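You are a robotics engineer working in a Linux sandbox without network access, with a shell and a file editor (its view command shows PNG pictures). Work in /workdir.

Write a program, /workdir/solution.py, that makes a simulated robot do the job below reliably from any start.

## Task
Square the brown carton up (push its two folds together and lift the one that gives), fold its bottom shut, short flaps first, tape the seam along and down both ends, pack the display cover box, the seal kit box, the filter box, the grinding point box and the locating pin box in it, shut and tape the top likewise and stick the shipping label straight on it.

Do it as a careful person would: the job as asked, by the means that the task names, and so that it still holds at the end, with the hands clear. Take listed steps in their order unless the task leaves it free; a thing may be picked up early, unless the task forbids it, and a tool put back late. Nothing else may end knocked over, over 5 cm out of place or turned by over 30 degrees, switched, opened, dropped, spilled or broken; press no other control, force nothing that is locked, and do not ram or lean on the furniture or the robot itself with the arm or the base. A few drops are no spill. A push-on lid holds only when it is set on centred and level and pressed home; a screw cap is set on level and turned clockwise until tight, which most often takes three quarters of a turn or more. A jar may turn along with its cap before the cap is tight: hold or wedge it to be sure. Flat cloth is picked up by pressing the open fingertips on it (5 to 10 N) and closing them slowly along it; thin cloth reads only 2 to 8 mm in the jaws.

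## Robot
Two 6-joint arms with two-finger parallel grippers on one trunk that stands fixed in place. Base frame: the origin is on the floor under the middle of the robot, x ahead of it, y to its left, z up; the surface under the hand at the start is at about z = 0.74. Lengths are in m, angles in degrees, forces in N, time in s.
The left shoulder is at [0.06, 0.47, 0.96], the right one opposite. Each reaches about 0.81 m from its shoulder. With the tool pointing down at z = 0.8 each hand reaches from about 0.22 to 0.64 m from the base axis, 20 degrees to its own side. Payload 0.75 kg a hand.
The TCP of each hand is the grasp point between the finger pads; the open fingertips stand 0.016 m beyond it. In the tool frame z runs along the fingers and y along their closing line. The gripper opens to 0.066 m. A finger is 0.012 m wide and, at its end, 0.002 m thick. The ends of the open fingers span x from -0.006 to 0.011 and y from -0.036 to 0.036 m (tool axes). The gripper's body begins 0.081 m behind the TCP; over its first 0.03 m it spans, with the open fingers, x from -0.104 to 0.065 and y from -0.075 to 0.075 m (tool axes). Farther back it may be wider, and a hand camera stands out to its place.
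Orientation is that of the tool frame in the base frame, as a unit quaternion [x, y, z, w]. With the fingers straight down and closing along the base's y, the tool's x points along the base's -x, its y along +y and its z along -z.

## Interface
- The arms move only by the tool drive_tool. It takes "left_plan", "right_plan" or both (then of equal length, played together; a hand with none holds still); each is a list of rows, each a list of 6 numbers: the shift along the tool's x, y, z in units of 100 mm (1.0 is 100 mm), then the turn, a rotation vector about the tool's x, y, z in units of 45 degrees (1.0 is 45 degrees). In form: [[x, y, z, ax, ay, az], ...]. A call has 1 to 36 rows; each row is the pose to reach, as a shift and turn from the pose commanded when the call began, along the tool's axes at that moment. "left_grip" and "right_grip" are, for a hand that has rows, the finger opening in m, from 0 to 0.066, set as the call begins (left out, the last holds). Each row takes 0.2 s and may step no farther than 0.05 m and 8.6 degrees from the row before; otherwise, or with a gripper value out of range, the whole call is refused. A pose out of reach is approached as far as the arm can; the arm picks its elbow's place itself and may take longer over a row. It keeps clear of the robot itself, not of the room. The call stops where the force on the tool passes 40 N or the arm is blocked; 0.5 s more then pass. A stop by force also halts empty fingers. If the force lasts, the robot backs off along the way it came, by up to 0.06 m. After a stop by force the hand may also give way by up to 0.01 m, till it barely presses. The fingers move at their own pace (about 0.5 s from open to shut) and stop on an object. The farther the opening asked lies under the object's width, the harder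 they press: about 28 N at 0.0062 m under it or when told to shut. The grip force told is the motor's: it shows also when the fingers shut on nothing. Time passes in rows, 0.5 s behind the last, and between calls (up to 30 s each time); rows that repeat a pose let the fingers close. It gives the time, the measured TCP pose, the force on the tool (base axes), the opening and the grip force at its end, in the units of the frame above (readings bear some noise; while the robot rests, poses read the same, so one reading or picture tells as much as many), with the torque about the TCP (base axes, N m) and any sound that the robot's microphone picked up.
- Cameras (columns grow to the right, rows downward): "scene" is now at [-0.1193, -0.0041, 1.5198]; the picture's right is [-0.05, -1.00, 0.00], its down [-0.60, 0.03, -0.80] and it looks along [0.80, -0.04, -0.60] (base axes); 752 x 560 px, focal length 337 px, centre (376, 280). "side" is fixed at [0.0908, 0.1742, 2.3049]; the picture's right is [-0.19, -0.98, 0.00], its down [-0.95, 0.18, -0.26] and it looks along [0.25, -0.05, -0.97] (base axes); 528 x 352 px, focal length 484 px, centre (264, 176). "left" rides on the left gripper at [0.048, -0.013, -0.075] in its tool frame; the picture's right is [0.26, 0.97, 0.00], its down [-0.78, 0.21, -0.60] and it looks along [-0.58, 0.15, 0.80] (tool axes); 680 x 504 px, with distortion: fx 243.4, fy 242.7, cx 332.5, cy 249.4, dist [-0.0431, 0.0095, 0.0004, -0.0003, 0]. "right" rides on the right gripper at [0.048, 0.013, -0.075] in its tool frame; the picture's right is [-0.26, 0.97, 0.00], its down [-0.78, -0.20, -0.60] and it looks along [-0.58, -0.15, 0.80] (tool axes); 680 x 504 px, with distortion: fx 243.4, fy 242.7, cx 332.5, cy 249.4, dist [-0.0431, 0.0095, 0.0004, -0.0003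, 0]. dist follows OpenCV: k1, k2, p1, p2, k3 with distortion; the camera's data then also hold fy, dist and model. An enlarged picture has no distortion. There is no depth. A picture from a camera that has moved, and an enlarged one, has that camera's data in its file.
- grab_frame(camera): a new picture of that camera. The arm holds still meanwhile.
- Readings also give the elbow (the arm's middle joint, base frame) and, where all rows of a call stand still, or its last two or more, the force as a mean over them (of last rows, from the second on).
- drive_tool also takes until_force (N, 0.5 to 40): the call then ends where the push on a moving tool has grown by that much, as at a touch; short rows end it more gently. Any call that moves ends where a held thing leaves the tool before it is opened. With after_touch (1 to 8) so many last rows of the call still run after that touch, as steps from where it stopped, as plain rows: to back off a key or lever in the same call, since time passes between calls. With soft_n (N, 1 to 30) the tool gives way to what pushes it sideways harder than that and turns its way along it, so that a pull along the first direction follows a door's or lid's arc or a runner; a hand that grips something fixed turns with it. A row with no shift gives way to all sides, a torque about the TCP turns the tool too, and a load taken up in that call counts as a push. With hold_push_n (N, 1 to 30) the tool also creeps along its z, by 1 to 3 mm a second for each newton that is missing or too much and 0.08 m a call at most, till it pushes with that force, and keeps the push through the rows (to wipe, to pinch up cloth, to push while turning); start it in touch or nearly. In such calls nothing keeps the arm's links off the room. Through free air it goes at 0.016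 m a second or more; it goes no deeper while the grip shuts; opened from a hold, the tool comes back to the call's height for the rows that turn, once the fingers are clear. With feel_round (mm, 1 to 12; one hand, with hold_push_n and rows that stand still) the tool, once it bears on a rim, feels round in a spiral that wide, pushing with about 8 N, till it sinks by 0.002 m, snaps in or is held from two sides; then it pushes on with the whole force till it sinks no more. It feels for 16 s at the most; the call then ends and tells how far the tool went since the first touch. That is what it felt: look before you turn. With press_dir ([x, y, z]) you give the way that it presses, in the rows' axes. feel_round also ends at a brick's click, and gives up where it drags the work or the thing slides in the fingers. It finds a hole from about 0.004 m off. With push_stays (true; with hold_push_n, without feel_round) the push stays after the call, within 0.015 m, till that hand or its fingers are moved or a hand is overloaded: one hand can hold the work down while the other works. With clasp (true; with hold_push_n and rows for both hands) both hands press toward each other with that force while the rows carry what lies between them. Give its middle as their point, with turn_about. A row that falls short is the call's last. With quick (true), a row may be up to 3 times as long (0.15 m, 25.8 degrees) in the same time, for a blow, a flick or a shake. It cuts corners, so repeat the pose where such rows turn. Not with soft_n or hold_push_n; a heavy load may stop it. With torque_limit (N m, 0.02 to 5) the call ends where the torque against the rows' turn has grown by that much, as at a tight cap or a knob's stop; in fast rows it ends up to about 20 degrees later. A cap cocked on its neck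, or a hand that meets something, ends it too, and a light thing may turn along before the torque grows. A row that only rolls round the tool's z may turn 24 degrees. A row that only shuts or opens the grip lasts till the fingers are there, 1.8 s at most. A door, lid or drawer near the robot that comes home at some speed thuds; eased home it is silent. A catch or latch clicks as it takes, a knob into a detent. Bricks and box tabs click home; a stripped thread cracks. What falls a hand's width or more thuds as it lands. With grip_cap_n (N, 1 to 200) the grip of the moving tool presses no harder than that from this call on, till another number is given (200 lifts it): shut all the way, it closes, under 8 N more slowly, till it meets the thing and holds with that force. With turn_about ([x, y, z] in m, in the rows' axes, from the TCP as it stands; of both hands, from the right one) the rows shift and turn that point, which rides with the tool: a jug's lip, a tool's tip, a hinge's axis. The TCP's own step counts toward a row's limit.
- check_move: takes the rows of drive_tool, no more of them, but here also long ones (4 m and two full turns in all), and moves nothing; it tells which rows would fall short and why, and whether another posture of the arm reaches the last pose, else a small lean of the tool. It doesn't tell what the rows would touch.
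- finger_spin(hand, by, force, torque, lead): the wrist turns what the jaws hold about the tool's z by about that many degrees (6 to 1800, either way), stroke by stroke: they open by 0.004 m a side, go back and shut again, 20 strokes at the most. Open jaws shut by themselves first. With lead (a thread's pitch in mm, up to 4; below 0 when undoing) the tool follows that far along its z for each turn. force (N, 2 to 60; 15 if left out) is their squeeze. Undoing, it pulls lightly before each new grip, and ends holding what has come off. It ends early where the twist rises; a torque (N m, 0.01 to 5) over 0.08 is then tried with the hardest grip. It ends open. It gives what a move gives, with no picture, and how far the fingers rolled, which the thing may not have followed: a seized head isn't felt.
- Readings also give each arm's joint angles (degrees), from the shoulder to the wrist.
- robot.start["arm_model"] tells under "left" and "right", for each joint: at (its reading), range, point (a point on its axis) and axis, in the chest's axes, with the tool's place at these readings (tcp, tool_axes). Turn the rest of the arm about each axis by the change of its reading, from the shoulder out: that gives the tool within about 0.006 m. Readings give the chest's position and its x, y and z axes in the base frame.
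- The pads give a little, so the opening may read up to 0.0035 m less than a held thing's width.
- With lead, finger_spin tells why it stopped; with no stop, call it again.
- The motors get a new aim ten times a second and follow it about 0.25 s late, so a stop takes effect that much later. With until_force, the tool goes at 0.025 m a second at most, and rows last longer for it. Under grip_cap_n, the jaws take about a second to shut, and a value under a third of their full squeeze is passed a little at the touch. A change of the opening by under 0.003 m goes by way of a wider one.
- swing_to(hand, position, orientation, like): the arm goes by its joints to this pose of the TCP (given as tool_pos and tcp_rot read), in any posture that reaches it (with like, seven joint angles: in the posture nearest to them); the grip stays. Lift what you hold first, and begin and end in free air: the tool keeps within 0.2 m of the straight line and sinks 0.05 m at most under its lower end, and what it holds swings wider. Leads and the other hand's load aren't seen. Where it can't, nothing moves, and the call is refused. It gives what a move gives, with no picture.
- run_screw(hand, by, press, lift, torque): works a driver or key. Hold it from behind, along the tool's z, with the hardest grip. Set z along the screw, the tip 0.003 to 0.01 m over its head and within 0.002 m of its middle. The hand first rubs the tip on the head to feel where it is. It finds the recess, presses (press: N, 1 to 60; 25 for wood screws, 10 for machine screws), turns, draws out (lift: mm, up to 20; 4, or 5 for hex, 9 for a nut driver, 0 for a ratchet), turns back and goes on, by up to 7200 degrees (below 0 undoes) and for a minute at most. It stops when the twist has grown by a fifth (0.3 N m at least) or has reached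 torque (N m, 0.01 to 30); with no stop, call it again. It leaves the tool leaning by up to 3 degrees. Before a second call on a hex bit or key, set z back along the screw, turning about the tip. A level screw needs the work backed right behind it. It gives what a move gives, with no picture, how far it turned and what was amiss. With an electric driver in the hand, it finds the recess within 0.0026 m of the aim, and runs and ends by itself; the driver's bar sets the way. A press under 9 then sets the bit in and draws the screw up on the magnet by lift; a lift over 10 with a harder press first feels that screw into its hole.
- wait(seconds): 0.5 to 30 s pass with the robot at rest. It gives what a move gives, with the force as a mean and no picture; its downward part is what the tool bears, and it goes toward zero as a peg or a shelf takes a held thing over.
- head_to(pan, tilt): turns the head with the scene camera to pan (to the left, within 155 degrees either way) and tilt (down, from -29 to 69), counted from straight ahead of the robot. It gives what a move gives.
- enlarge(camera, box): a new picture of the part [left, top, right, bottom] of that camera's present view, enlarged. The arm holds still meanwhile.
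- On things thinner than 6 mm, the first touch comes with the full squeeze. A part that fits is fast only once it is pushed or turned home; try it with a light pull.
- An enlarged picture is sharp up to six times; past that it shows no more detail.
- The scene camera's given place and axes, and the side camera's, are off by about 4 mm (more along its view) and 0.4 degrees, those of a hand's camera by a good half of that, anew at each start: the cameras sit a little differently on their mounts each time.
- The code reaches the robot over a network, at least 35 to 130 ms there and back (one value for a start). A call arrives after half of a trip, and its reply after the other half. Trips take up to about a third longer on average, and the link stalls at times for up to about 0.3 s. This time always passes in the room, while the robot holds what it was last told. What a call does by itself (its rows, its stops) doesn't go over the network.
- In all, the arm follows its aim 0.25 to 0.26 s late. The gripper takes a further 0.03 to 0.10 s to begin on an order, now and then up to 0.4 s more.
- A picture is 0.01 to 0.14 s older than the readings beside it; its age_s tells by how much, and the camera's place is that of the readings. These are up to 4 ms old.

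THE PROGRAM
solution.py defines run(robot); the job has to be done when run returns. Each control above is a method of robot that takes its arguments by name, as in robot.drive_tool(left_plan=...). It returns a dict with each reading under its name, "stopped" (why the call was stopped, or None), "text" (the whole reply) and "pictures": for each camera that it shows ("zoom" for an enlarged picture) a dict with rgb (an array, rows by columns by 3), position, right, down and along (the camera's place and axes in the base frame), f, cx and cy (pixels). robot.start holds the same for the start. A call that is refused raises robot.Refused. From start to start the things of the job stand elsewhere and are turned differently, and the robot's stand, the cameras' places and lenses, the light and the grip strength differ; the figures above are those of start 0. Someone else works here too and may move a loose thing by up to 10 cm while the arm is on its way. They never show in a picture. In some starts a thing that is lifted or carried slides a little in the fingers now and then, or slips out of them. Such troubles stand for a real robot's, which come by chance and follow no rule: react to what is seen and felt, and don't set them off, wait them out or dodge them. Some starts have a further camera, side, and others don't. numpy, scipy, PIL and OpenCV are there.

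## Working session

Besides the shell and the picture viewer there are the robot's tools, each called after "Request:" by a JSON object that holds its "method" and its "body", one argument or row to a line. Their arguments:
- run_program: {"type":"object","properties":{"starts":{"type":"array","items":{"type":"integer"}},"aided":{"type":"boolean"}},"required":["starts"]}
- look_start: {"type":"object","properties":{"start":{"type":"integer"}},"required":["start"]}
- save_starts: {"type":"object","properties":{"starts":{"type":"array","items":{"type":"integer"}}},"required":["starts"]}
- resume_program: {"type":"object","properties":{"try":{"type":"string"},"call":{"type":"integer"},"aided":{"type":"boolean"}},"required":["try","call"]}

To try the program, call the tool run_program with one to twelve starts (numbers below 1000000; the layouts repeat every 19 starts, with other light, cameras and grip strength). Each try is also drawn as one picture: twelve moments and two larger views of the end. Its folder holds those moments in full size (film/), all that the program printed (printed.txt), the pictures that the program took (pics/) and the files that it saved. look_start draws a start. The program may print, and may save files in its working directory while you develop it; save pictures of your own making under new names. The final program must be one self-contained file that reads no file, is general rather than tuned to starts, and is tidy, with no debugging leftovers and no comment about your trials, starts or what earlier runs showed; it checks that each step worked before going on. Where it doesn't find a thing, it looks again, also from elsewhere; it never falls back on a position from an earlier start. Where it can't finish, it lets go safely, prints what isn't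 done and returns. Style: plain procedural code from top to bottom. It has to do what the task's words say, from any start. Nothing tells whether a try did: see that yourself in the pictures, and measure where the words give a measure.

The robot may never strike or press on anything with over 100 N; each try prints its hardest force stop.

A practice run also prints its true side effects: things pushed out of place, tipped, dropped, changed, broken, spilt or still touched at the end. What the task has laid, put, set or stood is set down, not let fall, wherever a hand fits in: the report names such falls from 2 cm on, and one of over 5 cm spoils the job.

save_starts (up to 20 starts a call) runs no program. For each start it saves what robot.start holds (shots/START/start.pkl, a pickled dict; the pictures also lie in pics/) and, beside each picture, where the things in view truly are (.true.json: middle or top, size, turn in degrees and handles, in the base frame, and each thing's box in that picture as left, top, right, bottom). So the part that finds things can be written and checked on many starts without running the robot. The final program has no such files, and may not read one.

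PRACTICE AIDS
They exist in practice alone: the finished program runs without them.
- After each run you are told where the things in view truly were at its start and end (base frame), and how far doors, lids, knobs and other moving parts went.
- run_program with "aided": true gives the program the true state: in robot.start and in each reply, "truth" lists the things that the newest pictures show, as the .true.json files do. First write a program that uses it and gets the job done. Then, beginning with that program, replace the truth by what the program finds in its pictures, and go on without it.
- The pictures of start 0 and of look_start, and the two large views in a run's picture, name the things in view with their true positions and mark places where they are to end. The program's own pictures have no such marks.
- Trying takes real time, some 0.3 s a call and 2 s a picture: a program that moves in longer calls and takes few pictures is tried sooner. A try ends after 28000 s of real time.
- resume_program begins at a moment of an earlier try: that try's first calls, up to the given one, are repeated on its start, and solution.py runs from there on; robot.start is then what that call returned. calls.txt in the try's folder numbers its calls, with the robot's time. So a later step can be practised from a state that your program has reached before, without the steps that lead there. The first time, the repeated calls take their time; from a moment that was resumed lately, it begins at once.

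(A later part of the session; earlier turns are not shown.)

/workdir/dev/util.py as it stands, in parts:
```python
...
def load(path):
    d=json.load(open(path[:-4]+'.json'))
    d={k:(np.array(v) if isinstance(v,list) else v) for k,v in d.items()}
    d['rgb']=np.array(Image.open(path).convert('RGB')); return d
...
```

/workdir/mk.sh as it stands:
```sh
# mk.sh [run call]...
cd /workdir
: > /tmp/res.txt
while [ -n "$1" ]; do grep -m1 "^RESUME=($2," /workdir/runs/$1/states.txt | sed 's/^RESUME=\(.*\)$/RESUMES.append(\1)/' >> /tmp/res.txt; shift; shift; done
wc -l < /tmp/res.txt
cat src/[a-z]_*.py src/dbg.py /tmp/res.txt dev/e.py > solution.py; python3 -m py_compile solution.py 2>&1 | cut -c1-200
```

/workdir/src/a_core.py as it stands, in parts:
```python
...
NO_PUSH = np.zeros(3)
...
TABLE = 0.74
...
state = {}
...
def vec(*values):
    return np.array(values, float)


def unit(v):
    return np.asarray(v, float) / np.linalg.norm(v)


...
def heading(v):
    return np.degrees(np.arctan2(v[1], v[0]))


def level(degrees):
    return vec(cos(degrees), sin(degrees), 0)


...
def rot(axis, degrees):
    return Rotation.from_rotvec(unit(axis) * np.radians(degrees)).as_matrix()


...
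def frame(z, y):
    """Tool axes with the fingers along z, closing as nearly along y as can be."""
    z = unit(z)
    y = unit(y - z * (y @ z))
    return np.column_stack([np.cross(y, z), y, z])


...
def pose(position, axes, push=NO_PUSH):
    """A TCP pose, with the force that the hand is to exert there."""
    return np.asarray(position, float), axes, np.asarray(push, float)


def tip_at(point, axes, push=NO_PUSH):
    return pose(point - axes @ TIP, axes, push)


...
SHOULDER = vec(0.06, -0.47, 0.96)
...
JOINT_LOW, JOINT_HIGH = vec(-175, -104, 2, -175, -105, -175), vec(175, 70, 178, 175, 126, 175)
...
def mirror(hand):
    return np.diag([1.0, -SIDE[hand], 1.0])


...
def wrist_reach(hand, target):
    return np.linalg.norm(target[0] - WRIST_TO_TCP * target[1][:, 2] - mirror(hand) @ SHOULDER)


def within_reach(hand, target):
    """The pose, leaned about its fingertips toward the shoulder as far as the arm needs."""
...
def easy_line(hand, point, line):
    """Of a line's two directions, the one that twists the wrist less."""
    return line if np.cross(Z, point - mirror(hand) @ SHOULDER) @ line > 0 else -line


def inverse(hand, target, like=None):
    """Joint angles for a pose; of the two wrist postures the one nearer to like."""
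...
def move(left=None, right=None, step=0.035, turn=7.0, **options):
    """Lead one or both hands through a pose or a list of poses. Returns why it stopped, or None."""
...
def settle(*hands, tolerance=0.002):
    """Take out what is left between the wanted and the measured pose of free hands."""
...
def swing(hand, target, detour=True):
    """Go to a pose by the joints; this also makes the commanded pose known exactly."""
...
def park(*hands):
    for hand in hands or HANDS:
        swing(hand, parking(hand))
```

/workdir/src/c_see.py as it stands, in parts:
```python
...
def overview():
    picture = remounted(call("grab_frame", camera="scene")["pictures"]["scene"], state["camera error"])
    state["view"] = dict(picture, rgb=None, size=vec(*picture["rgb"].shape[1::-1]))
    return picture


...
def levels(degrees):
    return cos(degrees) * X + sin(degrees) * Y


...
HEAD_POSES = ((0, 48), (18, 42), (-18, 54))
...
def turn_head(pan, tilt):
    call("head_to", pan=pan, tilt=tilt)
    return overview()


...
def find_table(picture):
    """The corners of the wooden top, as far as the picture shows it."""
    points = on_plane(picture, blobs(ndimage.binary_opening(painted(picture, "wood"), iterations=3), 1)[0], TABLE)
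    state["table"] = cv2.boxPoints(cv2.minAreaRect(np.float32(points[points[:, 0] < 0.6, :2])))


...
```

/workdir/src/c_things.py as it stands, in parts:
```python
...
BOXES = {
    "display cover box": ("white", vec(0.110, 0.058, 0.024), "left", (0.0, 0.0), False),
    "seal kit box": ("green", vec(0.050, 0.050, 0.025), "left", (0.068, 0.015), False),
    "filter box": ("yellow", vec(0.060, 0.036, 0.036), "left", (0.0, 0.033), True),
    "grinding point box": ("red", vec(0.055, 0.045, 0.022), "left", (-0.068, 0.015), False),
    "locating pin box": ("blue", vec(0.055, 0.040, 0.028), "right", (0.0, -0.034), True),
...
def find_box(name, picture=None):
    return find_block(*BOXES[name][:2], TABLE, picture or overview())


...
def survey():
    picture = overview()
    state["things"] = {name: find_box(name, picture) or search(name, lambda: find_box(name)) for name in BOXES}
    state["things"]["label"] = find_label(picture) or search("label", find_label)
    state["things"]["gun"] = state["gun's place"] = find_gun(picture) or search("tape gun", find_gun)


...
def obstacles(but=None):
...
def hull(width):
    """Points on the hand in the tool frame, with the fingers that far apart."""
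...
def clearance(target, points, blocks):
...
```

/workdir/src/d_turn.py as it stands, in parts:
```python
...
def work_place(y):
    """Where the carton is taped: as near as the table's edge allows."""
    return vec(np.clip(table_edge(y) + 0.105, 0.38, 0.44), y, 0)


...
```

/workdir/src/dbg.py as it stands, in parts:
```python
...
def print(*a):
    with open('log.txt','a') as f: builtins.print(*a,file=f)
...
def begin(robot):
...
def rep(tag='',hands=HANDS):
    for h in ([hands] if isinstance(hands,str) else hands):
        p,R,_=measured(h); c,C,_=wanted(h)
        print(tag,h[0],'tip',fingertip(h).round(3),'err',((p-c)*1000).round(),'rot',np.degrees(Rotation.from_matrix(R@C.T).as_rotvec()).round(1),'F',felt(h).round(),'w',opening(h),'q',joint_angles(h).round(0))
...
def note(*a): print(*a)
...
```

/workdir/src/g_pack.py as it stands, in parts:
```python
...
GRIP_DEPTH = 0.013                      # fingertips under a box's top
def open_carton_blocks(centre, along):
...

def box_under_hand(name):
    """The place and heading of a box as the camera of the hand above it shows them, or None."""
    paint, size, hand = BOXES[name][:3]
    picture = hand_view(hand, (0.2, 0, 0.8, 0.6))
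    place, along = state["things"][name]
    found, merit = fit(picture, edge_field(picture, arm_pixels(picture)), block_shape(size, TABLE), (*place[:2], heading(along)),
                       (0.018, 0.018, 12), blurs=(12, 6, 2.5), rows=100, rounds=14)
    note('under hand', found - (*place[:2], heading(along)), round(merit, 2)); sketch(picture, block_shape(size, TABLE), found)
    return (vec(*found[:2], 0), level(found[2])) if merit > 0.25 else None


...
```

```bash
cd /workdir; cat src/f_tape.py src/dbg.py
```

```text
# ---------------------------------------------------------------- taping

GUN_WEIGHT, GUN_MASS_CENTRE = 4.5, vec(0.11, 0.005, 0)
GUN_GRIP = vec(0.045, 0, -0.005)
GUN_SLIP = vec(0.01, 0, -0.002)         # in the tool frame, as it droops
GUN_DROOP = 45                          # lifted, it turns in the jaws until its tail meets the gripper
GUN_LEAN = 2                            # keeps it against that stop when it is pressed down
WALL_PUSH, TOP_PUSH = 8, 10
AT_WALL = LENGTH / 2 + ROLLER_RADIUS
TAPE_DOWN = 0.058                       # how far the roller runs on each end wall


def carry_gun(axes, roller):
    """Note the gun's axes and its roller's place in the tool frame."""
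    state["gun"] = axes, roller
    state["right"].update(contact=roller, load=(GUN_WEIGHT, roller + axes @ (GUN_MASS_CENTRE - ROLLER)))


def gun_axes(run, rise):
    """The gun running along run, handle ahead and raised by rise."""
    u, w = -cos(rise) * run - sin(rise) * Z, np.cross(Z, run)
    return np.column_stack([u, np.cross(w, u), w]) @ rot(Y, GUN_LEAN)


def roller_at(point, run, rise, push=NO_PUSH):
    axes, roller = state["gun"]
    tool = gun_axes(run, rise) @ axes.T
    return pose(point - tool @ roller, tool, push)


def roller_place():
    position, axes, _ = measured("right")
    return position + axes @ state["gun"][1]


def fit_gun(picture, held, spread, least, hiding=np.zeros((0, 4, 3)), **options):
    """The gun's axes and roller in the tool frame as a picture shows them, beginning from held."""
    (position, tool, _), (axes, roller) = measured("right"), held
    shape = gun_at(picture, position + tool @ (roller - axes @ ROLLER), tool @ axes, GUN_GRIP, tool, hiding)
    found, merit = fit(picture, edge_field(picture), shape, np.zeros(6), spread, **options)
    note('gun', found, round(merit, 2)); sketch(picture, shape, found)
    if merit < least:
        return held
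    turned_axes = Rotation.from_rotvec(found[3:], degrees=True).as_matrix() @ axes
    return turned_axes, roller + found[:3] + (turned_axes - axes) @ (ROLLER - GUN_GRIP)


def follow_gun():
    """The gun turns in the jaws under load: follow that by its roll in the hand's camera."""
    before = state["roll"]
    state["roll"] = axes, roller = fit_gun(hand_view("right", (0, 0, 0.58, 0.43)), before, (0.006, 0.0005, 0.006, 0.5, 10, 12), 0.2,
                                           blurs=(20, 9, 4), rows=160, rounds=18)
    turn = axes @ before[0].T
    carry_gun(turn @ state["gun"][0], roller + turn @ (state["gun"][1] - before[1]))
    centre,along=state['carton']; gstate('h',centre+top_height()*Z,-along)


def sight_gun():
    """Take the arm's and the hand camera's errors out of the gun's place, with the scene camera."""
    follow_gun()
    centre, along = state["carton"]
    carton = block_shape(vec(LENGTH, WIDTH, HEIGHT), top_height() - HEIGHT)(np.array([[*centre[:2], heading(along)]]))[1][0]
    picture = look_at(roller_place() + 0.1 * Z, 0.15)
    carry_gun(*fit_gun(picture, state["gun"], (0.004, 0.004, 0.004, 3, 3, 7), 0.22, carton))
    gstate('s',centre+top_height()*Z,-along)


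def gun_arc(handle, u):
    """Poses of the right hand from the lying gun's handle up round its nose."""
    v = np.cross(Z, u)
    axes, handle = frame(-Z, -v), handle + GUN_HEIGHT * Z
    twist = inverse("right", pose(handle, axes))[5] % 360 - 360
    axes = rot(Z, min(0, twist + 171)) @ axes
    start = handle + GUN_GRIP[0] * u + GUN_GRIP[2] * Z
    nose = start + (ROLLER[0] + ROLLER_RADIUS - GUN_GRIP[0]) * u
    return [pose(nose + rot(v, angle) @ (start - nose), axes) for angle in np.linspace(0, GUN_DROOP, 6)]


def gun_is_at(handle, u):
    """Whether the hand's camera shows the roll's red hub where it is expected."""
    picture = hand_view("right", (0, 0, 1, 1))
    hub = handle + rot(Z, heading(u)) @ ROLL + (GUN_HEIGHT + TAPE_WIDTH / 2) * Z
    patches = blobs(ndimage.binary_opening(painted(picture, "red"), iterations=2), 300)
    off = [np.linalg.norm(cv2.minEnclosingCircle(np.float32(on_plane(picture, pixels, hub[2])[:, :2]))[0] - hub[:2]) for pixels in patches]
    note('hub off', np.round(off, 3))
    return min(off, default=1) < 0.016


def holds_gun():
    return 0.014 < opening("right") < 0.03


def take_gun():
    """Take the lying gun by its handle and raise it. Returns where it lay."""
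    for _ in range(4):
        park("right")
        handle, u = state["things"]["gun"] = search("tape gun", find_gun)
        arc = gun_arc(handle, u)
        swing("right", shifted(arc[0], 0.1 * Z))
        grip("right", 0.055)
        if not gun_is_at(handle, u):
            continue
        move(right=arc[0])
        settle("right")
        grip("right", 0, grip_cap_n=12)
        if holds_gun():
            lying = frame(Z, np.cross(Z, u))
            axes = arc[0][1].T @ rot(lying[:, 1], GUN_DROOP) @ lying
            carry_gun(axes, axes @ (ROLLER - GUN_GRIP) + GUN_SLIP)
            state["roll"] = state["gun"]
            move(right=arc[1:], step=0.025)
            move(right=shifted(arc[0], 0.27 * Z), right_grip=0, grip_cap_n=200)
            if holds_gun():
                return handle, u
        state["right"].update(contact=TIP, load=None)
        move(right=shifted(wanted("right"), 0.1 * Z), right_grip=0.055, grip_cap_n=200)
    raise Trouble("the tape gun cannot be taken")


def put_gun_back(handle, u):
    """Lower the gun onto its nose and lay it on its side."""
    arc = gun_arc(handle, u)
    high = pose(arc[0][0] + 0.27 * Z, rot(Z, -100) @ arc[0][1])
    move(right=[shifted(wanted("right"), -0.22 * Y), high, shifted(arc[-1], 0.08 * Z), arc[-1]], step=0.03)
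    state["right"].update(contact=TIP, load=None)
    move(right=arc[-2::-1], step=0.015); rep('gun down', 'right')
    grip("right", 0.055)
    shift("right", 0.15 * Z)


def roll(ahead, up, rise, forward=0.0, down=0.0, follow=True):
    """Lead the roller to a place told from the seam's middle; the left hand pushes back. Returns what was heard."""
    centre, along = state["carton"]
    hold = wanted("left")
    state["sounds"] = ""
    move(left=pose(*hold[:2], hold[2][2] * Z + 0.7 * forward * along), step=0.009,
         right=roller_at(centre - ahead * along + (top_height() + up) * Z, -along, rise, -forward * along - down * Z))
    d=roller_place()-centre-top_height()*Z; note('  at %.0f %.0f -> %.0f %.0f'%(ahead*1000,up*1000,-d@along*1000,d[2]*1000), state["sounds"])
    if follow:
        follow_gun()
    return state["sounds"]


def tape_far_end():
    """Up the far wall, over its edge and onto the flaps. Returns whether the tape was heard to come off all the way."""
    roll(-0.16, 0.03, 90, follow=False)
    sight_gun()
    roll(-0.145, -TAPE_DOWN, 90)
    settle("right")
    wall = "".join(roll(-AT_WALL, up, 90, WALL_PUSH) for up in (-TAPE_DOWN, -TAPE_DOWN, -0.03, -0.005))
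    heard = ""
    for ahead, up, forward in ((-AT_WALL, -0.002, 3), (-AT_WALL, 0.013, 2), (-0.096, 0.016, 1)):
        heard += roll(ahead, up, 88, forward, follow=False)
    sight_gun()
    heard += "".join(roll(ahead, ROLLER_RADIUS, rise, 1.5, TOP_PUSH) for ahead, rise in ((-0.094, 84), (-0.07, 75), (-0.045, 75)))
    return "snap" not in wall + heard and "rip" in wall and heard.count("rip") > 1


def tape_near_end():
    """Along the rest of the seam and down the near wall. Returns whether the tape was heard to come off all the way."""
    heard = "".join(roll(ahead, ROLLER_RADIUS, 75, 1.5, TOP_PUSH, follow=ahead > 0.04) for ahead in (-0.015, 0.015, 0.04, 0.065))
    heard += "".join(roll(0.09, ROLLER_RADIUS, rise, 0, 9) for rise in (75, 50, 30))
    for ahead, up, down in ((0.106, 0.012, 7), (0.116, 0.014, 1), (0.13, 0.01, 0)):
        heard += roll(ahead, up, 30, 0, down)
    heard += "".join(roll(AT_WALL, -0.006, 30, -push) for push in (0, 3.5, 5.5, 7, 7))
    down = "".join(roll(AT_WALL, up, 30, -7) for up in (-0.03, -TAPE_DOWN))
    return "snap" not in heard + down and heard.count("rip") > 3 and "rip" in down


def cut_tape():
    """Tip the gun until its blade meets the tape, and draw it away."""
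    for rise in (38, 45, 52, 60):
        if "snap" in roll(AT_WALL, -TAPE_DOWN, rise, -5, follow=False):
            break
    roll(0.16, -TAPE_DOWN, rise, follow=False)
    roll(0.17, 0.05, 60)


def hold_beside_seam():
    centre, along = state["carton"]
    left = np.cross(Z, along)
    axes, point = aim(heading(-left), 35), centre + top_height() * Z + 0.03 * along + 0.058 * left
    move(left=[shifted(measured("left"), 0.04 * Z), tip_at(point + 0.04 * Z, axes), tip_at(point, axes),
               tip_at(point, axes, -18 * Z)], step=0.025)


def tape_seam():
    """One strip along the seam and down both ends, while the left hand holds the flaps shut."""
    shut = (90, 90, 90, 90)
    park("right")
    find_carton(shut, leeway=2)
    place = take_gun(); mark('gun')
    centre, along = state["carton"]
    ready = roller_at(centre + 0.16 * along + (top_height() + 0.03) * Z, -along, 90)
    move(right=[pose(wanted("right")[0], rot(Z, -100) @ wanted("right")[1]), shifted(ready, -0.1 * Y), ready])
    far = tape_far_end()
    hold_beside_seam()
    find_carton(shut, leeway=2); cart(); mark('aside')
    near = tape_near_end()
    cut_tape(); note('TAPED', far, near); mark('taped')
    put_gun_back(*place)
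    shift("left", 0.1 * Z)
    park()
    note(find_carton(shut)); cart(); note(place, find_gun())

# ================================================================ DEV
import builtins, pickle, base64, json
np.set_printoptions(precision=4, suppress=True, linewidth=200)
A=vec
def print(*a):
    with open('log.txt','a') as f: builtins.print(*a,file=f)
RESUMES=[]
DEV={'n':0,'truth':None}
def _dump():
    st={k:v for k,v in state.items() if k not in('robot',)}
    st['readings']={k:v for k,v in state['readings'].items() if k not in('truth','text','arm_model')}
    st['readings']={k:v for k,v in st['readings'].items() if 'times' not in k}
    with open('states.txt','a') as f: f.write('RESUME=(%d,%r)\n'%(DEV['n'],base64.b64encode(pickle.dumps(st)).decode()))
_call=call
def call(name,**kw):
    _dump(); r=_call(name,**kw); DEV['n']+=1
    if r.get('truth') is not None and r.get('pictures'): DEV['truth']=r['truth']
    if r.get('stopped'): print('STOP',DEV['n'],name,r['stopped'])
    if 'out of reach' in r['text'] or 'stopped in row' in r['text']: print('  SHORT',DEV['n'],[l for l in r['text'].split('\n') if 'out of reach' in l or 'stopped in row' in l])
    h=[l for l in r['text'].split('\n') if l.startswith('heard')]
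    if h and 'rip' not in h[0]: print('  ',DEV['n'],h[0])
    return r
_begin=begin
def begin(robot):
    _begin(robot); DEV['truth']=robot.start.get('truth')
    if RESUMES:
        ss=[(n,pickle.loads(base64.b64decode(b))) for n,b in RESUMES]
        DEV['n'],st=min(ss,key=lambda s:sum(np.linalg.norm(np.subtract(s[1]['readings'][k],robot.start[k])) for k in('left_tool_pos','right_tool_pos','time')))
        if 'cmd' in st:
            state['readings']={**st['last'],**state['readings']}
            for h in HANDS: state[h]['command']=pose(*st['cmd'][h])
            state['view']=st.get('view')
        else: state.update(st)
        state['picture size']={'left':(680,504),'right':(680,504),'scene':(752,560)}
def mark(name): _dump(); print('MARK',name,DEV['n'],'t',state['readings']['time'])
def thing(n):
    for t in DEV['truth'] or []:
        if t['name']==n: return t
def dproject(pic,P):
    d=np.asarray(P,float)-pic['position']
    return np.stack([pic['cx']+pic['f']*(d@pic['right'])/(d@pic['along']),pic['cy']+pic['f']*(d@pic['down'])/(d@pic['along'])],-1)
def dzoom(P,rad):
    return look_at(np.asarray(P),rad)
    pic=state['view']; c=dproject(pic,P); h=pic['f']*rad/((np.asarray(P)-pic['position'])@pic['along'])
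    H,W=560,752
    box=[max(0,c[0]-h*W/H),max(0,c[1]-h),min(W,c[0]+h*W/H),min(H,c[1]+h)]
    return call('enlarge',camera='scene',box=[int(round(v)) for v in box])['pictures']['zoom']
def cart(tag=''):
    o={}
    for t in DEV['truth'] or []:
        n=t['name']
        if n=='brown carton': o['C']=(t['centre'],t['yaw'],t['tilt'])
        elif n.startswith('brown carton') and 'now' in t: o[''.join(w[0] for w in n.split()[2:]).replace('f','F',1) if n.split()[2]=='front' else ''.join(w[0] for w in n.split()[2:])]=t['now']
    print(tag,' '.join('%s=%s'%kv for kv in sorted(o.items())))
def rep(tag='',hands=HANDS):
    for h in ([hands] if isinstance(hands,str) else hands):
        p,R,_=measured(h); c,C,_=wanted(h)
        print(tag,h[0],'tip',fingertip(h).round(3),'err',((p-c)*1000).round(),'rot',np.degrees(Rotation.from_matrix(R@C.T).as_rotvec()).round(1),'F',felt(h).round(),'w',opening(h),'q',joint_angles(h).round(0))
def see(t="",C=(0.42,0.0,0.87),r=0.2): rep(t); dzoom(A(*C),r); cart()
def tbox():
    t=thing('brown carton inside'); return A(*t['top'][:2],0.0),-level(t['yaw'])

def gun_true(tag=''):
    g=thing('red tape gun'); p,R,_=measured('right')
    if g is None: print(tag,'no gun'); return
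    if 'handles' not in g: print(tag,g); return
    h=A(*g['handles'][0]); d=A(*g['centre'])-h; v=-R[:,1]
    for i in range(3):
        u=unit(d-0.017*v); v=unit(v-u*(u@v))
    G=np.column_stack([u,v,np.cross(u,v)])
    print(tag,'roller',(h+G@ROLLER).round(3),'u',u.round(2),'yaw',g['yaw'],'tilt',g['tilt'],'gam',np.degrees(np.arctan2(-R[:,2]@G[:,2],R[:,2]@u)).round(1),'g',(G.T@(p-h)).round(3),'pry',np.degrees(np.arcsin(-u@R[:,1])).round(1),'w',opening('right'))
    return h,G
def gunframe(t,al):
    u=-(cos(al)*t+sin(al)*Z); w=np.cross(Z,t); return np.column_stack([u,np.cross(w,u),w])
def gun_set(r,G):
    state['gun']=(r,G); state['right'].update(contact=r,load=(4.5,r+G@(A(0.12,0.005,0)-ROLLER)))
def gun_cal(tag='cal'):
    h,G=gun_true(tag); p,R,_=measured('right'); gun_set(R.T@(h+G@ROLLER-p),R.T@G)
def gun_tool(Pr,t,al,push=NO_PUSH):
    r,G=state['gun']; R=gunframe(t,al)@G.T; return pose(Pr-R@r,R,push)
def tcarton():
    f=thing('brown carton'); l=level(f['yaw']); w=np.cross(Z,l); c=A(*f['centre'])
    o=[A(*t['centre']) for t in DEV['truth'] if t['name'].startswith('brown carton') and 'centre' in t]
    w=w*np.sign(w@(np.mean(o,0)-c)); b=thing('brown carton back wall')
    c=(c+A(*b['centre']))/2 if b else c+0.077*w
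    return c*[1,1,0],(l if l[0]<0 else -l)
def glook(tag,C,t,P=None,r=0.19):
    dzoom(roller_place()*0.7+0.3*C+0.04*Z,r); o=gun_true(tag); w=np.cross(Z,t)
    if o: d=o[0]+o[1]@ROLLER-C; print('   s %.3f lat %.3f z %.3f'%(d@t,d@w,d[2]),'al %.0f'%np.degrees(np.arctan2(-o[1][2,0],-o[1][:,0]@t)),'F',felt('right'),'err',((measured('right')[0]-wanted('right')[0])*1000).round())
def roller_read():
    p,R,_=measured('right'); return p+R@state['gun'][0]

def note(*a): print(*a)
SK={'n':0}
def sketch(pic,shape,p):
    im=pic['rgb'].copy(); e,q=shape(np.array([p],float)); P=spread_along(e[0],16); v=in_sight(pic['position'],P,q[0])
    for u in project(pic,P[v]): cv2.circle(im,(int(u[0]-0.5),int(u[1]-0.5)),1,(0,255,255),-1)
    cv2.putText(im,str(DEV['n']),(5,30),0,1,(255,255,255),2); cv2.imwrite('s%04d.jpg'%DEV['n'],im[:,:,::-1])
def true_gun():
    "handle and axes from the truth: u from centre-handle, w from the tilt"
    g=thing('red tape gun')
    if not g or 'handles' not in g: return None
    h=A(*g['handles'][0]); d=A(*g['centre'])-h; G0=measured('right')[1]@state['gun'][0]
    def res(r):
        G=Rotation.from_rotvec(r,degrees=True).as_matrix()@G0
        return np.r_[(G@A(0.093,0.017,0)-d)/0.0007,(np.degrees(np.arccos(np.clip(G[2,2],-1,1)))-g['tilt'])/0.4,wrap(heading(G[:,0])-g['yaw'])*np.hypot(*G[:2,0])/0.4,r/30]
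    r=optimize.least_squares(res,np.zeros(3)).x
    return h,Rotation.from_rotvec(r,degrees=True).as_matrix()@G0
def gstate(tag,top,run):
    def desc(P,G):
        w=np.cross(Z,run); d=P-top
        return '%.0f %.0f %.0f r%.0f y%.0f n%.0f'%(1000*d@run,1000*d@w,1000*d[2],np.degrees(np.arctan2(-G[2,0],-G[:,0]@run)),np.degrees(np.arcsin(G[:,2]@run)),np.degrees(np.arcsin(G[2,2])))
    t=true_gun(); R=measured('right')[1]; G=state['gun'][0]
    print('G',tag,desc(roller_place(),R@G),'|',t and desc(t[0]+t[1]@ROLLER,t[1]),'| tw%.0f dr%.0f'%(np.degrees(np.arctan2(G[0,1],-G[1,1])),np.degrees(np.arctan2(G[2,0],-G[2,2]))))

def glk():
    C,al=state['carton']; top=C+top_height()*Z; pic=look_at(roller_place()+0.03*Z,0.17); cv2.imwrite('s%04d.jpg'%DEV['n'],pic['rgb'][:,:,::-1]); gstate('*',top,-al)

def glook2():
    C,al=state['carton']; pic=look_at(C+0.82*Z,0.17); cv2.imwrite('s%04d.jpg'%DEV['n'],pic['rgb'][:,:,::-1]); cart('     ')
    t=thing('brown carton inside')
    for n in BOXES:
        b=thing(n)
        if b and t:
            d=A(*b['centre'])-A(*t['top']); a=level(t['yaw']); a=a*np.sign(a[0])
            if np.hypot(*d[:2])<0.14: print('     ',n,'%.0f %.0f z%.0f'%(1000*d@a,1000*d@np.cross(Z,a),1000*(b['centre'][2]-TABLE)),'yaw',wrap(b['yaw']-t['yaw'],90),'tilt',b.get('tilt'))
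```

```bash
cd /workdir; cat > /tmp/p1.py <<'E'
exec(open('/workdir/dev/t1.py').read())
lay=pickle.load(open('dev/lay.pkl','rb'))
print(type(lay))
for i in range(19):
    c,T=lay[i]
    s=''
    for n in BOXES:
        t=T.get(n)
        if t is None: s+=' | none'; continue
        p=vec(*t['centre']); h=BOXES[n][2]
        d=np.linalg.norm((p-mirror(h)@SHOULDER)[:2])
        s+=' | %.2f %.2f y%4.0f d%.2f'%(p[0],p[1],t['yaw'],d)
    t=[v for k,v in T.items() if 'label' in k and 'centre' in v]
    print(i,s,'| L',[(k,v['centre'],v['yaw']) for k,v in T.items() if k=='shipping label' or k.endswith('shipping label')])
print(lay[0][1].keys())
E
python3 /tmp/p1.py
```

```text
<class 'dict'>
0  | 0.48 0.33 y  59 d0.44 | 0.45 0.48 y -38 d0.39 | 0.57 0.46 y 168 d0.51 | 0.52 0.56 y-122 d0.46 | 0.47 -0.47 y-141 d0.42 | L [('shipping label', [0.674, 0.413, 0.815], -101.0)]
1  | 0.55 0.44 y  48 d0.49 | 0.70 0.21 y  19 d0.69 | 0.46 0.59 y 146 d0.41 | 0.44 0.33 y 132 d0.40 | 0.48 -0.40 y-130 d0.42 | L [('shipping label', [0.673, 0.417, 0.815], -80.0)]
2  | 0.34 0.31 y -98 d0.33 | 0.67 0.22 y -18 d0.66 | 0.49 0.43 y-147 d0.43 | 0.36 0.57 y 152 d0.31 | 0.48 -0.44 y-180 d0.42 | L [('shipping label', [0.6, 0.37, 0.815], -90.0)]
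3  | 0.54 0.40 y 148 d0.49 | 0.59 0.29 y -13 d0.57 | 0.68 0.16 y  85 d0.69 | 0.58 0.53 y-148 d0.53 | 0.52 -0.46 y -40 d0.46 | L [('shipping label', [0.709, 0.371, 0.815], -80.0)]
4  | 0.41 0.34 y  91 d0.37 | 0.41 0.56 y 169 d0.36 | 0.53 0.32 y-117 d0.49 | 0.51 0.51 y-171 d0.45 | 0.48 -0.41 y  41 d0.42 | L [('shipping label', [0.695, 0.338, 0.815], -82.0)]
5  | 0.47 0.32 y-164 d0.44 | 0.38 0.44 y 110 d0.32 | 0.35 0.32 y 103 d0.32 | 0.40 0.53 y  24 d0.35 | 0.34 -0.45 y  -9 d0.28 | L [('shipping label', [0.682, 0.29, 0.815], -117.0)]
6  | 0.36 0.35 y -90 d0.33 | 0.40 0.52 y  23 d0.34 | 0.65 0.24 y 138 d0.64 | 0.44 0.39 y  73 d0.39 | 0.37 -0.48 y 142 d0.31 | L [('shipping label', [0.6, 0.37, 0.815], -90.0)]
7  | 0.33 0.36 y 135 d0.29 | 0.51 0.53 y  23 d0.45 | 0.44 0.35 y -18 d0.40 | 0.33 0.60 y -13 d0.30 | 0.34 -0.42 y 119 d0.28 | L [('shipping label', [0.614, 0.334, 0.815], -80.0)]
8  | 0.29 0.35 y 143 d0.25 | 0.41 0.31 y 110 d0.39 | 0.28 0.50 y 167 d0.22 | 0.40 0.41 y 158 d0.34 | 0.26 -0.50 y 116 d0.21 | L [('shipping label', [0.521, 0.345, 0.815], -65.0)]
9  | 0.27 0.51 y-140 d0.21 | 0.48 0.48 y 111 d0.42 | 0.38 0.30 y -62 d0.36 | 0.38 0.47 y 166 d0.32 | 0.35 -0.47 y  28 d0.29 | L [('shipping label', [0.5, 0.37, 0.815], -90.0)]
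10  | 0.43 0.33 y-156 d0.40 | 0.31 0.43 y-101 d0.25 | 0.45 0.48 y -98 d0.39 | 0.29 0.32 y 115 d0.28 | 0.35 -0.52 y -25 d0.30 | L [('shipping label', [0.603, 0.327, 0.815], -106.0)]
11  | 0.26 0.44 y -25 d0.20 | 0.41 0.32 y-158 d0.38 | 0.39 0.46 y  51 d0.33 | 0.24 0.57 y 132 d0.21 | 0.29 -0.45 y-122 d0.23 | L [('shipping label', [0.5, 0.37, 0.815], -90.0)]
12  | 0.38 0.32 y -40 d0.36 | 0.65 0.26 y 109 d0.63 | 0.34 0.46 y -49 d0.28 | 0.52 0.49 y-145 d0.46 | 0.47 -0.43 y  52 d0.41 | L [('shipping label', [0.6, 0.37, 0.815], -90.0)]
13  | 0.36 0.35 y -90 d0.33 | 0.45 0.42 y   3 d0.39 | 0.47 0.50 y  61 d0.41 | 0.48 0.35 y  47 d0.44 | 0.34 -0.44 y  92 d0.28 | L [('shipping label', [0.6, 0.37, 0.815], -90.0)]
14  | 0.48 0.43 y -44 d0.42 | 0.52 0.28 y -87 d0.50 | 0.34 0.56 y  50 d0.29 | 0.38 0.31 y  41 d0.35 | 0.40 -0.45 y -22 d0.34 | L [('shipping label', [0.6, 0.37, 0.815], -90.0)]
15  | 0.38 0.32 y   9 d0.35 | 0.48 0.31 y-176 d0.45 | 0.47 0.43 y  67 d0.41 | 0.41 0.55 y -83 d0.36 | 0.38 -0.49 y -99 d0.32 | L [('shipping label', [0.609, 0.33, 0.815], -70.0)]
16  | 0.35 0.33 y -74 d0.32 | 0.46 0.49 y-147 d0.40 | 0.48 0.37 y 174 d0.43 | 0.34 0.46 y -42 d0.28 | 0.30 -0.47 y 162 d0.24 | L [('shipping label', [0.611, 0.327, 0.815], -80.0)]
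17  | 0.49 0.31 y-161 d0.46 | 0.54 0.42 y 140 d0.48 | 0.52 0.53 y-127 d0.46 | 0.38 0.36 y -30 d0.34 | 0.55 -0.53 y-135 d0.50 | L [('shipping label', [0.683, 0.262, 0.815], -69.0)]
18  | 0.42 0.34 y -42 d0.38 | 0.58 0.31 y -53 d0.54 | 0.49 0.58 y-156 d0.44 | 0.40 0.46 y-161 d0.34 | 0.46 -0.46 y -55 d0.40 | L [('shipping label', [0.715, 0.374, 0.815], -121.0)]
dict_keys(['brown carton', 'display cover box', 'brown carton inside', 'seal kit box', 'filter box', 'grinding point box', 'locating pin box', 'shipping label', 'brown carton left bottom flap', 'brown carton left wall', 'brown carton left top flap', 'brown carton front bottom flap', 'label feeder', 'brown carton front top flap', 'red tape gun'])
```

```bash
cd /workdir; cat > /tmp/p2.py <<'E'
exec(open('/workdir/dev/t1.py').read())
lay=pickle.load(open('dev/lay.pkl','rb'))
for i in range(19):
    c,T=lay[i]
    state['things']={n:(vec(*T[n]['centre'][:2],0),level(T[n]['yaw'])) for n in BOXES}
    l=T['shipping label']; state['things']['label']=(vec(*l['centre'][:2],0),level(l['yaw']+90))
    for n in BOXES:
        place,along=state['things'][n]; _,(length,width,height),hand=BOXES[n][:3]
        if np.linalg.norm((place-mirror(hand)@SHOULDER)[:2])<0.52: 
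            del state['things'][n]; continue
        blocks=obstacles(but=n); out=[]
        for line,size in ((np.cross(Z,along),width),(along,length)):
            if size>max(width,0.055): continue
            pts=hull(min(size+0.02,0.066))
            for side in(-1,1):
              for yaw in (0,-10,10,-20,20):
                for roll in (0,-10,10,-20,20):
                  for pitch in range(-55,56,5):
                    axes=frame(-Z,rot(Z,yaw)@(side*line))@rot(X,roll)@rot(Y,pitch)
                    t=tip_at(place+(TABLE+height-GRIP_DEPTH)*Z+0.008*axes[:,2]*vec(1,1,0),axes)
                    r=wrist_reach(hand,t)
                    if r<0.595:
                        q=inverse(hand,t)
                        if (q > JOINT_LOW + 8).all() and (q < JOINT_HIGH - 8).all():
                            room=clearance(t,pts,blocks)
                            if room>0.005: out.append((abs(pitch)*0.15+abs(yaw)+abs(roll)+max(r-0.575,0)*500,pitch,roll,yaw,round(r,3),round(room,3),q.round()))
        out.sort(key=lambda a:a[0]); print(i,n,T[n]['size'],len(out)); [print('    ',o) for o in out[:2]]
        del state['things'][n]
E
python3 /tmp/p2.py
```

```text
1 seal kit box [0.05, 0.05, 0.025] 39
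     (27.5, 50, 0, -20, np.float64(0.55), np.float64(0.021), array([  28.,   62.,   61.,  -64.,   23., -100.]))
     (28.25, 55, 0, -20, np.float64(0.542), np.float64(0.008), array([ 29.,  62.,  64., -85.,  22., -79.]))
2 seal kit box [0.05, 0.05, 0.025] 97
     (np.float64(4.233717441341791), -25, 0, 0, np.float64(0.576), np.float64(0.015), array([23., 62., 47., -3., 46.,  6.]))
     (4.5, -30, 0, 0, np.float64(0.56), np.float64(0.01), array([23., 58., 56., -4., 36.,  8.]))
3 seal kit box [0.05, 0.05, 0.025] 885
     (0.0, 0, 0, 0, np.float64(0.57), np.float64(0.022), array([19., 58., 51.,  0., 71.,  6.]))
     (0.0, 0, 0, 0, np.float64(0.565), np.float64(0.01), array([18., 57., 54.,  0., 69., 95.]))
3 filter box [0.06, 0.036, 0.036] 0
3 grinding point box [0.045, 0.055, 0.022] 1325
     (0.0, 0, 0, 0, np.float64(0.531), np.float64(0.029), array([-7., 50., 69.,  0., 61., 25.]))
     (0.0, 0, 0, 0, np.float64(0.522), np.float64(0.029), array([  -7.,   48.,   72.,   -0.,   60., -155.]))
6 filter box [0.06, 0.036, 0.036] 59
     (12.25, 15, 10, 0, np.float64(0.57), np.float64(0.012), array([ 22.,  58.,  51.,  -5.,  53., 161.]))
     (13.0, -20, -10, 0, np.float64(0.563), np.float64(0.009), array([ 22.,  57.,  55.,  -3.,  46., -20.]))
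12 seal kit box [0.05, 0.05, 0.025] 63
     (8.25, 55, 0, 0, np.float64(0.51), np.float64(0.005), array([ 32.,  56.,  76., -84.,  40., -63.]))
     (8.25, -55, 0, 0, np.float64(0.513), np.float64(0.005), array([ 31.,  56.,  76., -83.,  39., 115.]))
18 seal kit box [0.05, 0.05, 0.025] 1178
     (0.0, 0, 0, 0, np.float64(0.538), np.float64(0.023), array([ 17.,  51.,  66.,   0.,  63., 144.]))
     (0.0, 0, 0, 0, np.float64(0.546), np.float64(0.024), array([ 17.,  53.,  62.,  -0.,  65., -36.]))
```

```bash
cd /workdir; python3 - <<'E'
s=open('src/g_pack.py').read()
s=s.replace('''def box_under_hand(name):''','''def draw_nearer(name, blocks):
    """Slide a box that is hard to grasp to a freer place, with the shut fingertips pressing on its top."""
    (place, _), (_, size, hand) = state["things"][name], BOXES[name][:3]
    top, outline = place + (TABLE + size[2]) * Z, np.linalg.norm(size[:2]) / 2 * levels(np.arange(0, 360, 45)[:, None])

    def room(point):
        return clearance(pose(point + (TABLE + 0.02) * Z, np.eye(3)), outline, blocks)

    def merit(way):
        far = np.linalg.norm((place + way - mirror(hand) @ SHOULDER)[:2])
        return min(room(place + way), 0.04) + 3 * min(room(place + way / 2), 0.005) - 0.7 * max(abs(far - 0.42) - 0.11, 0)

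    def finger(point, line, push=NO_PUSH):
        return within_reach(hand, tip_at(point, frame(-Z, level(line)), push))

    way = max((length * level(turn) for length in (0.06, 0.09, 0.12, 0.15) for turn in range(0, 360, 10)), key=merit)
    line = max(range(0, 180, 15), key=lambda turn: min(clearance(finger(top + share * way, turn), hull(0), blocks) for share in (0, 0.5, 1)))
    line = heading(easy_line(hand, place, level(line))); note('draw', name, way, line)
    start = top + 0.005 * unit(way)
    swing(hand, finger(start + 0.12 * Z, line))
    move(**{hand: finger(start + 0.01 * Z, line), hand + "_grip": 0})
    settle(hand)
    move(**{hand: [finger(start + share * way, line, -5 * Z) for share in (0, 0, 0.5, 1)]}, step=0.012); rep('drawn', hand)
    move(**{hand: [finger(start + way + up * Z, line) for up in (0.01, 0.12)]})


def box_under_hand(name):''')
open('src/g_pack.py','w').write(s)
E
cat > dev/e.py <<'E'
def run(robot):
    begin(robot)
    park(); turn_head(*HEAD_POSES[0]); find_table(overview()); survey()
    name=max(list(BOXES)[:4],key=lambda n:np.linalg.norm((state['things'][n][0]-mirror('left')@SHOULDER)[:2]))
    blocks=obstacles(but=name)+open_carton_blocks(work_place(0.01),level(-25))
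    note(state['things'][name])
    draw_nearer(name,blocks); park('left')
    note(find_box(name))
E
./mk.sh
```

```text
0
```

Request:
{"method": "run_program", "body": {
  "starts": [1,3,12]
}}

```text
start 1: the program ran to its end; ended at 21 s after 23 calls; force stops 0; side effects: none; picture: runs/071_start1/film.png
truly, at the start (base frame, m): display cover box middle [0.549, 0.441, 0.752], turned 48.0 degrees; brown carton inside top [0.444, 0.165, 0.818], turned -87.0 degrees; seal kit box middle [0.703, 0.211, 0.752], turned 19.0 degrees; filter box middle [0.455, 0.586, 0.758], turned 146.0 degrees; grinding point box middle [0.44, 0.333, 0.751], turned 132.0 degrees; locating pin box middle [0.478, -0.398, 0.754], turned -130.0 degrees; shipping label middle [0.673, 0.417, 0.815], turned -80.0 degrees; brown carton back bottom flap middle [0.408, 0.013, 0.751], turned to 0.0 degrees (shut 90.0, open 0.0); brown carton front bottom flap middle [0.4, 0.163, 0.742], turned to 0.0 degrees (shut 90.0, open 0.0); brown carton back wall middle [0.497, 0.018, 0.751], turned to 178.0 degrees (shut 90.0, open 0.0); brown carton left bottom flap middle [0.402, 0.198, 0.748], turned to 0.0 degrees (shut 90.0, open 0.0); brown carton left wall middle [0.487, 0.202, 0.748], turned to 2.0 degrees (shut 90.0, open 0.0); brown carton back top flap middle [0.585, 0.022, 0.751], turned to 0.0 degrees (shut 90.0, open 0.0); brown carton front top flap middle [0.577, 0.172, 0.742], turned to 0.0 degrees (shut 90.0, open 0.0); brown carton left top flap middle [0.572, 0.207, 0.748], turned to 0.0 degrees (shut 90.0, open 0.0); label feeder middle [0.699, 0.421, 0.777], turned -80.0 degrees
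truly, at the end (base frame, m): display cover box middle [0.549, 0.441, 0.752], turned 48.0 degrees; brown carton inside top [0.4, 0.138, 0.818], turned -67.0 degrees; seal kit box middle [0.561, 0.259, 0.752], turned 23.0 degrees; filter box middle [0.455, 0.586, 0.758], turned 146.0 degrees; grinding point box middle [0.44, 0.333, 0.751], turned 132.0 degrees; locating pin box middle [0.478, -0.398, 0.754], turned -130.0 degrees; shipping label middle [0.673, 0.417, 0.815], turned -80.0 degrees; label feeder middle [0.699, 0.421, 0.777], turned -80.0 degrees
truly, parts that move: brown carton back bottom flap turns from 90 (shut) to 0 (open) degrees: 0 at the start, 0 to 0 on the way, 0 at the end; brown carton front bottom flap turns from 90 (shut) to 0 (open) degrees: 0 at the start, 0 to 0 on the way, 0 at the end; brown carton back wall turns from 90 (shut) to 0 (open) degrees: 178 at the start, 178 to 178 on the way, 178 at the end; brown carton left bottom flap turns from 90 (shut) to 0 (open) degrees: 0 at the start, 0 to 0 on the way, 0 at the end; brown carton left wall turns from 90 (shut) to 0 (open) degrees: 2 at the start, 2 to 2 on the way, 2 at the end; brown carton back top flap turns from 90 (shut) to 0 (open) degrees: 0 at the start, 0 to 0 on the way, 0 at the end; brown carton front top flap turns from 90 (shut) to 0 (open) degrees: 0 at the start, 0 to 0 on the way, 0 at the end; brown carton left top flap turns from 90 (shut) to 0 (open) degrees: 0 at the start, 0 to 0 on the way, 0 at the end

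start 3: the program ran to its end; ended at 20 s after 22 calls; force stops 0; side effects: none; picture: runs/071_start3/film.png
truly, at the start (base frame, m): brown carton middle [0.462, 0.083, 0.742], turned -81.0 degrees; display cover box middle [0.542, 0.396, 0.752], turned 148.0 degrees; brown carton inside top [0.418, 0.076, 0.818], turned -81.0 degrees; seal kit box middle [0.595, 0.288, 0.752], turned -13.0 degrees; filter box middle [0.68, 0.16, 0.758], turned 85.0 degrees; grinding point box middle [0.583, 0.532, 0.751], turned -148.0 degrees; locating pin box middle [0.517, -0.459, 0.754], turned -40.0 degrees; shipping label middle [0.709, 0.371, 0.815], turned -80.0 degrees; brown carton back bottom flap middle [0.396, -0.079, 0.751], turned to 0.0 degrees (shut 90.0, open 0.0); brown carton back wall middle [0.484, -0.065, 0.751], turned to 178.0 degrees (shut 90.0, open 0.0); brown carton front bottom flap middle [0.374, 0.07, 0.742], turned to 0.0 degrees (shut 90.0, open 0.0); brown carton left bottom flap middle [0.373, 0.105, 0.748], turned to 0.0 degrees (shut 90.0, open 0.0); brown carton left wall middle [0.456, 0.118, 0.748], turned to 2.0 degrees (shut 90.0, open 0.0); brown carton back top flap middle [0.572, -0.052, 0.751], turned to 0.0 degrees (shut 90.0, open 0.0); brown carton left top flap middle [0.54, 0.13, 0.748], turned to 0.0 degrees (shut 90.0, open 0.0); brown carton front top flap middle [0.55, 0.096, 0.742], turned to 0.0 degrees (shut 90.0, open 0.0)
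truly, at the end (base frame, m): brown carton middle [0.437, 0.073, 0.742], turned -70.0 degrees; display cover box middle [0.542, 0.396, 0.752], turned 148.0 degrees; brown carton inside top [0.395, 0.058, 0.818], turned -70.0 degrees; seal kit box middle [0.595, 0.288, 0.752], turned -13.0 degrees; filter box middle [0.543, 0.205, 0.758], turned 109.0 degrees; grinding point box middle [0.583, 0.532, 0.751], turned -148.0 degrees; locating pin box middle [0.517, -0.459, 0.754], turned -40.0 degrees; shipping label middle [0.709, 0.371, 0.815], turned -80.0 degrees
truly, parts that move: brown carton back bottom flap turns from 90 (shut) to 0 (open) degrees: 0 at the start, 0 to 0 on the way, 0 at the end; brown carton back wall turns from 90 (shut) to 0 (open) degrees: 178 at the start, 178 to 178 on the way, 178 at the end; brown carton front bottom flap turns from 90 (shut) to 0 (open) degrees: 0 at the start, 0 to 0 on the way, 0 at the end; brown carton left bottom flap turns from 90 (shut) to 0 (open) degrees: 0 at the start, 0 to 0 on the way, 0 at the end; brown carton left wall turns from 90 (shut) to 0 (open) degrees: 2 at the start, 2 to 2 on the way, 2 at the end; brown carton back top flap turns from 90 (shut) to 0 (open) degrees: 0 at the start, 0 to 0 on the way, 0 at the end; brown carton left top flap turns from 90 (shut) to 0 (open) degrees: 0 at the start, 0 to 0 on the way, 0 at the end; brown carton front top flap turns from 90 (shut) to 0 (open) degrees: 0 at the start, 0 to 0 on the way, 0 at the end

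start 12: the program ran to its end; ended at 19 s after 23 calls; force stops 0; side effects: none; picture: runs/071_start12/film.png
truly, at the start (base frame, m): brown carton middle [0.465, 0.125, 0.742], turned -90.0 degrees; display cover box middle [0.383, 0.32, 0.752], turned -40.0 degrees; brown carton inside top [0.42, 0.125, 0.818], turned -90.0 degrees; seal kit box middle [0.651, 0.262, 0.752], turned 109.0 degrees; filter box middle [0.344, 0.464, 0.758], turned -49.0 degrees; grinding point box middle [0.521, 0.486, 0.751], turned -145.0 degrees; locating pin box middle [0.466, -0.43, 0.754], turned 52.0 degrees; shipping label middle [0.6, 0.37, 0.815], turned -90.0 degrees; brown carton back bottom flap middle [0.376, -0.025, 0.751], turned to 0.0 degrees (shut 90.0, open 0.0); brown carton left bottom flap middle [0.38, 0.16, 0.748], turned to 0.0 degrees (shut 90.0, open 0.0); brown carton left wall middle [0.465, 0.16, 0.748], turned to 2.0 degrees (shut 90.0, open 0.0); brown carton back wall middle [0.465, -0.025, 0.751], turned to 178.0 degrees (shut 90.0, open 0.0); brown carton front bottom flap middle [0.376, 0.125, 0.742], turned to 0.0 degrees (shut 90.0, open 0.0); label feeder middle [0.626, 0.37, 0.777], turned -90.0 degrees; brown carton left top flap middle [0.55, 0.16, 0.748], turned to 0.0 degrees (shut 90.0, open 0.0); brown carton back top flap middle [0.554, -0.025, 0.751], turned to 0.0 degrees (shut 90.0, open 0.0)
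truly, at the end (base frame, m): brown carton middle [0.408, 0.093, 0.742], turned -63.0 degrees; display cover box middle [0.383, 0.32, 0.752], turned -40.0 degrees; brown carton inside top [0.369, 0.073, 0.818], turned -63.0 degrees; seal kit box middle [0.508, 0.236, 0.752], turned 111.0 degrees; filter box middle [0.344, 0.464, 0.758], turned -49.0 degrees; grinding point box middle [0.521, 0.486, 0.751], turned -145.0 degrees; locating pin box middle [0.466, -0.43, 0.754], turned 52.0 degrees; shipping label middle [0.6, 0.37, 0.815], turned -90.0 degrees; label feeder middle [0.626, 0.37, 0.777], turned -90.0 degrees; red tape gun middle [0.489, -0.276, 0.769], turned 10.0 degrees
truly, parts that move: brown carton back bottom flap turns from 90 (shut) to 0 (open) degrees: 0 at the start, 0 to 0 on the way, 0 at the end; brown carton left bottom flap turns from 90 (shut) to 0 (open) degrees: 0 at the start, 0 to 0 on the way, 0 at the end; brown carton left wall turns from 90 (shut) to 0 (open) degrees: 2 at the start, 2 to 2 on the way, 2 at the end; brown carton back wall turns from 90 (shut) to 0 (open) degrees: 178 at the start, 178 to 178 on the way, 178 at the end; brown carton front bottom flap turns from 90 (shut) to 0 (open) degrees: 0 at the start, 0 to 0 on the way, 0 at the end; brown carton left top flap turns from 90 (shut) to 0 (open) degrees: 0 at the start, 0 to 0 on the way, 0 at the end; brown carton back top flap turns from 90 (shut) to 0 (open) degrees: 0 at the start, 0 to 0 on the way, 0 at the end; brown carton front top flap turns from 90 (shut) to 0 (open) degrees: 0 at the start, 0 to 0 on the way, 0 at the end
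```

```bash
cd /workdir; grep -h REFUSED runs/*/log.txt | cut -c1-400 | tail -8; tail -22 runs/070_start1/log.txt | cut -c1-220
```

```text
REFUSED it found no way there; nothing moved [  23.  130.   13.   -0.   37. -150.] [ 0.5401 -0.2651  0.095 ]
REFUSED it found no way there; nothing moved [  23.  130.   13.   -0.   37. -150.] [ 0.5401 -0.2651  0.095 ]
REFUSED it found no way there; nothing moved [ 53.  40.  48.  -2.  81. 116.] [0.4155 0.0154 0.9685]
over l tip [0.447 0.085 0.837] err [ 2.  1. -3.] rot [0.1 0.3 0. ] F [-4. 14.  3.] w 0.03 q [ 25.  57.  59.  60.  87. -95.]
over r tip [ 0.379 -0.064  0.839] err [ 2. -1. -0.] rot [ 0.  -0.4  0.6] F [ -2. -10.   2.] w 0.0302 q [  39.   28.  119.  122.   40. -126.]
 C=([0.381, -0.063, 0.825], 155.0, 91) Fbf=90.2 Ftf=1.2 bbf=90.2 btf=0.9 bw=87.6 lbf=89.9 lw=92.4 rbf=89.9 rw=92.4
match [  0.4159   0.0092 -25.3098  -2.6619  -1.9274   3.3096   0.5439  -0.2654] 0.294
 C=([0.38, -0.061, 0.792], 154.0, 90) Ftf=1.1 bbf=90.2 btf=0.9 bw=87.6 ltf=-0.0 lw=92.4 rtf=0.0 rw=92.4
MARK over 230 t 327.1
match [  0.4156   0.0088 -26.1172  -3.1912  -2.1445   2.9248 -69.4241 -64.1011] 0.325
[ -2.1445   2.9248 -69.4241 -64.1011]
 C=([0.378, -0.062, 0.792], 154.0, 90)
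MARK spread 240 t 347.2
block white [0.7294 0.4699 2.3953] 0.16
block white [ 0.5442  0.4434 48.2158] 0.56
display cover box cost 12 10 0 5 0.058
under hand [-0.0008  0.0034  0.4415] 0.53
grip l tip [0.545 0.449 0.75 ] err [ 0.  1. -1.] rot [ 0.1 -0.1  0. ] F [ 0. -1.  4.] w 0.0573 q [   7.   38.   93.  -12.   44. -116.]
up l tip [0.543 0.447 0.941] err [-1. -1. -3.] rot [-0.2  0.2 -0.1] F [ 1. -1. -5.] w 0.0573 q [   7.   22.   81.   -8.   72. -122.]
REFUSED it found no way there; nothing moved [ 53.  40.  48.  -2.  81. 116.] [0.4155 0.0154 0.9685]
put l tip [0.418 0.007 0.763] err [ 3. -2.  4.] rot [-0.3  0.3 -0.1] F [-2.  0.  3.] w 0.0573 q [ 52.  56.  53.  -2.  66. 116.]
      C=([0.378, -0.062, 0.792], 154.0, 90)
      display cover box 6 3 z16 yaw -1.0 tilt 0
MARK display cover box 259 t 372.5
block green [  0.6985   0.2148 108.3914] 0.67
```

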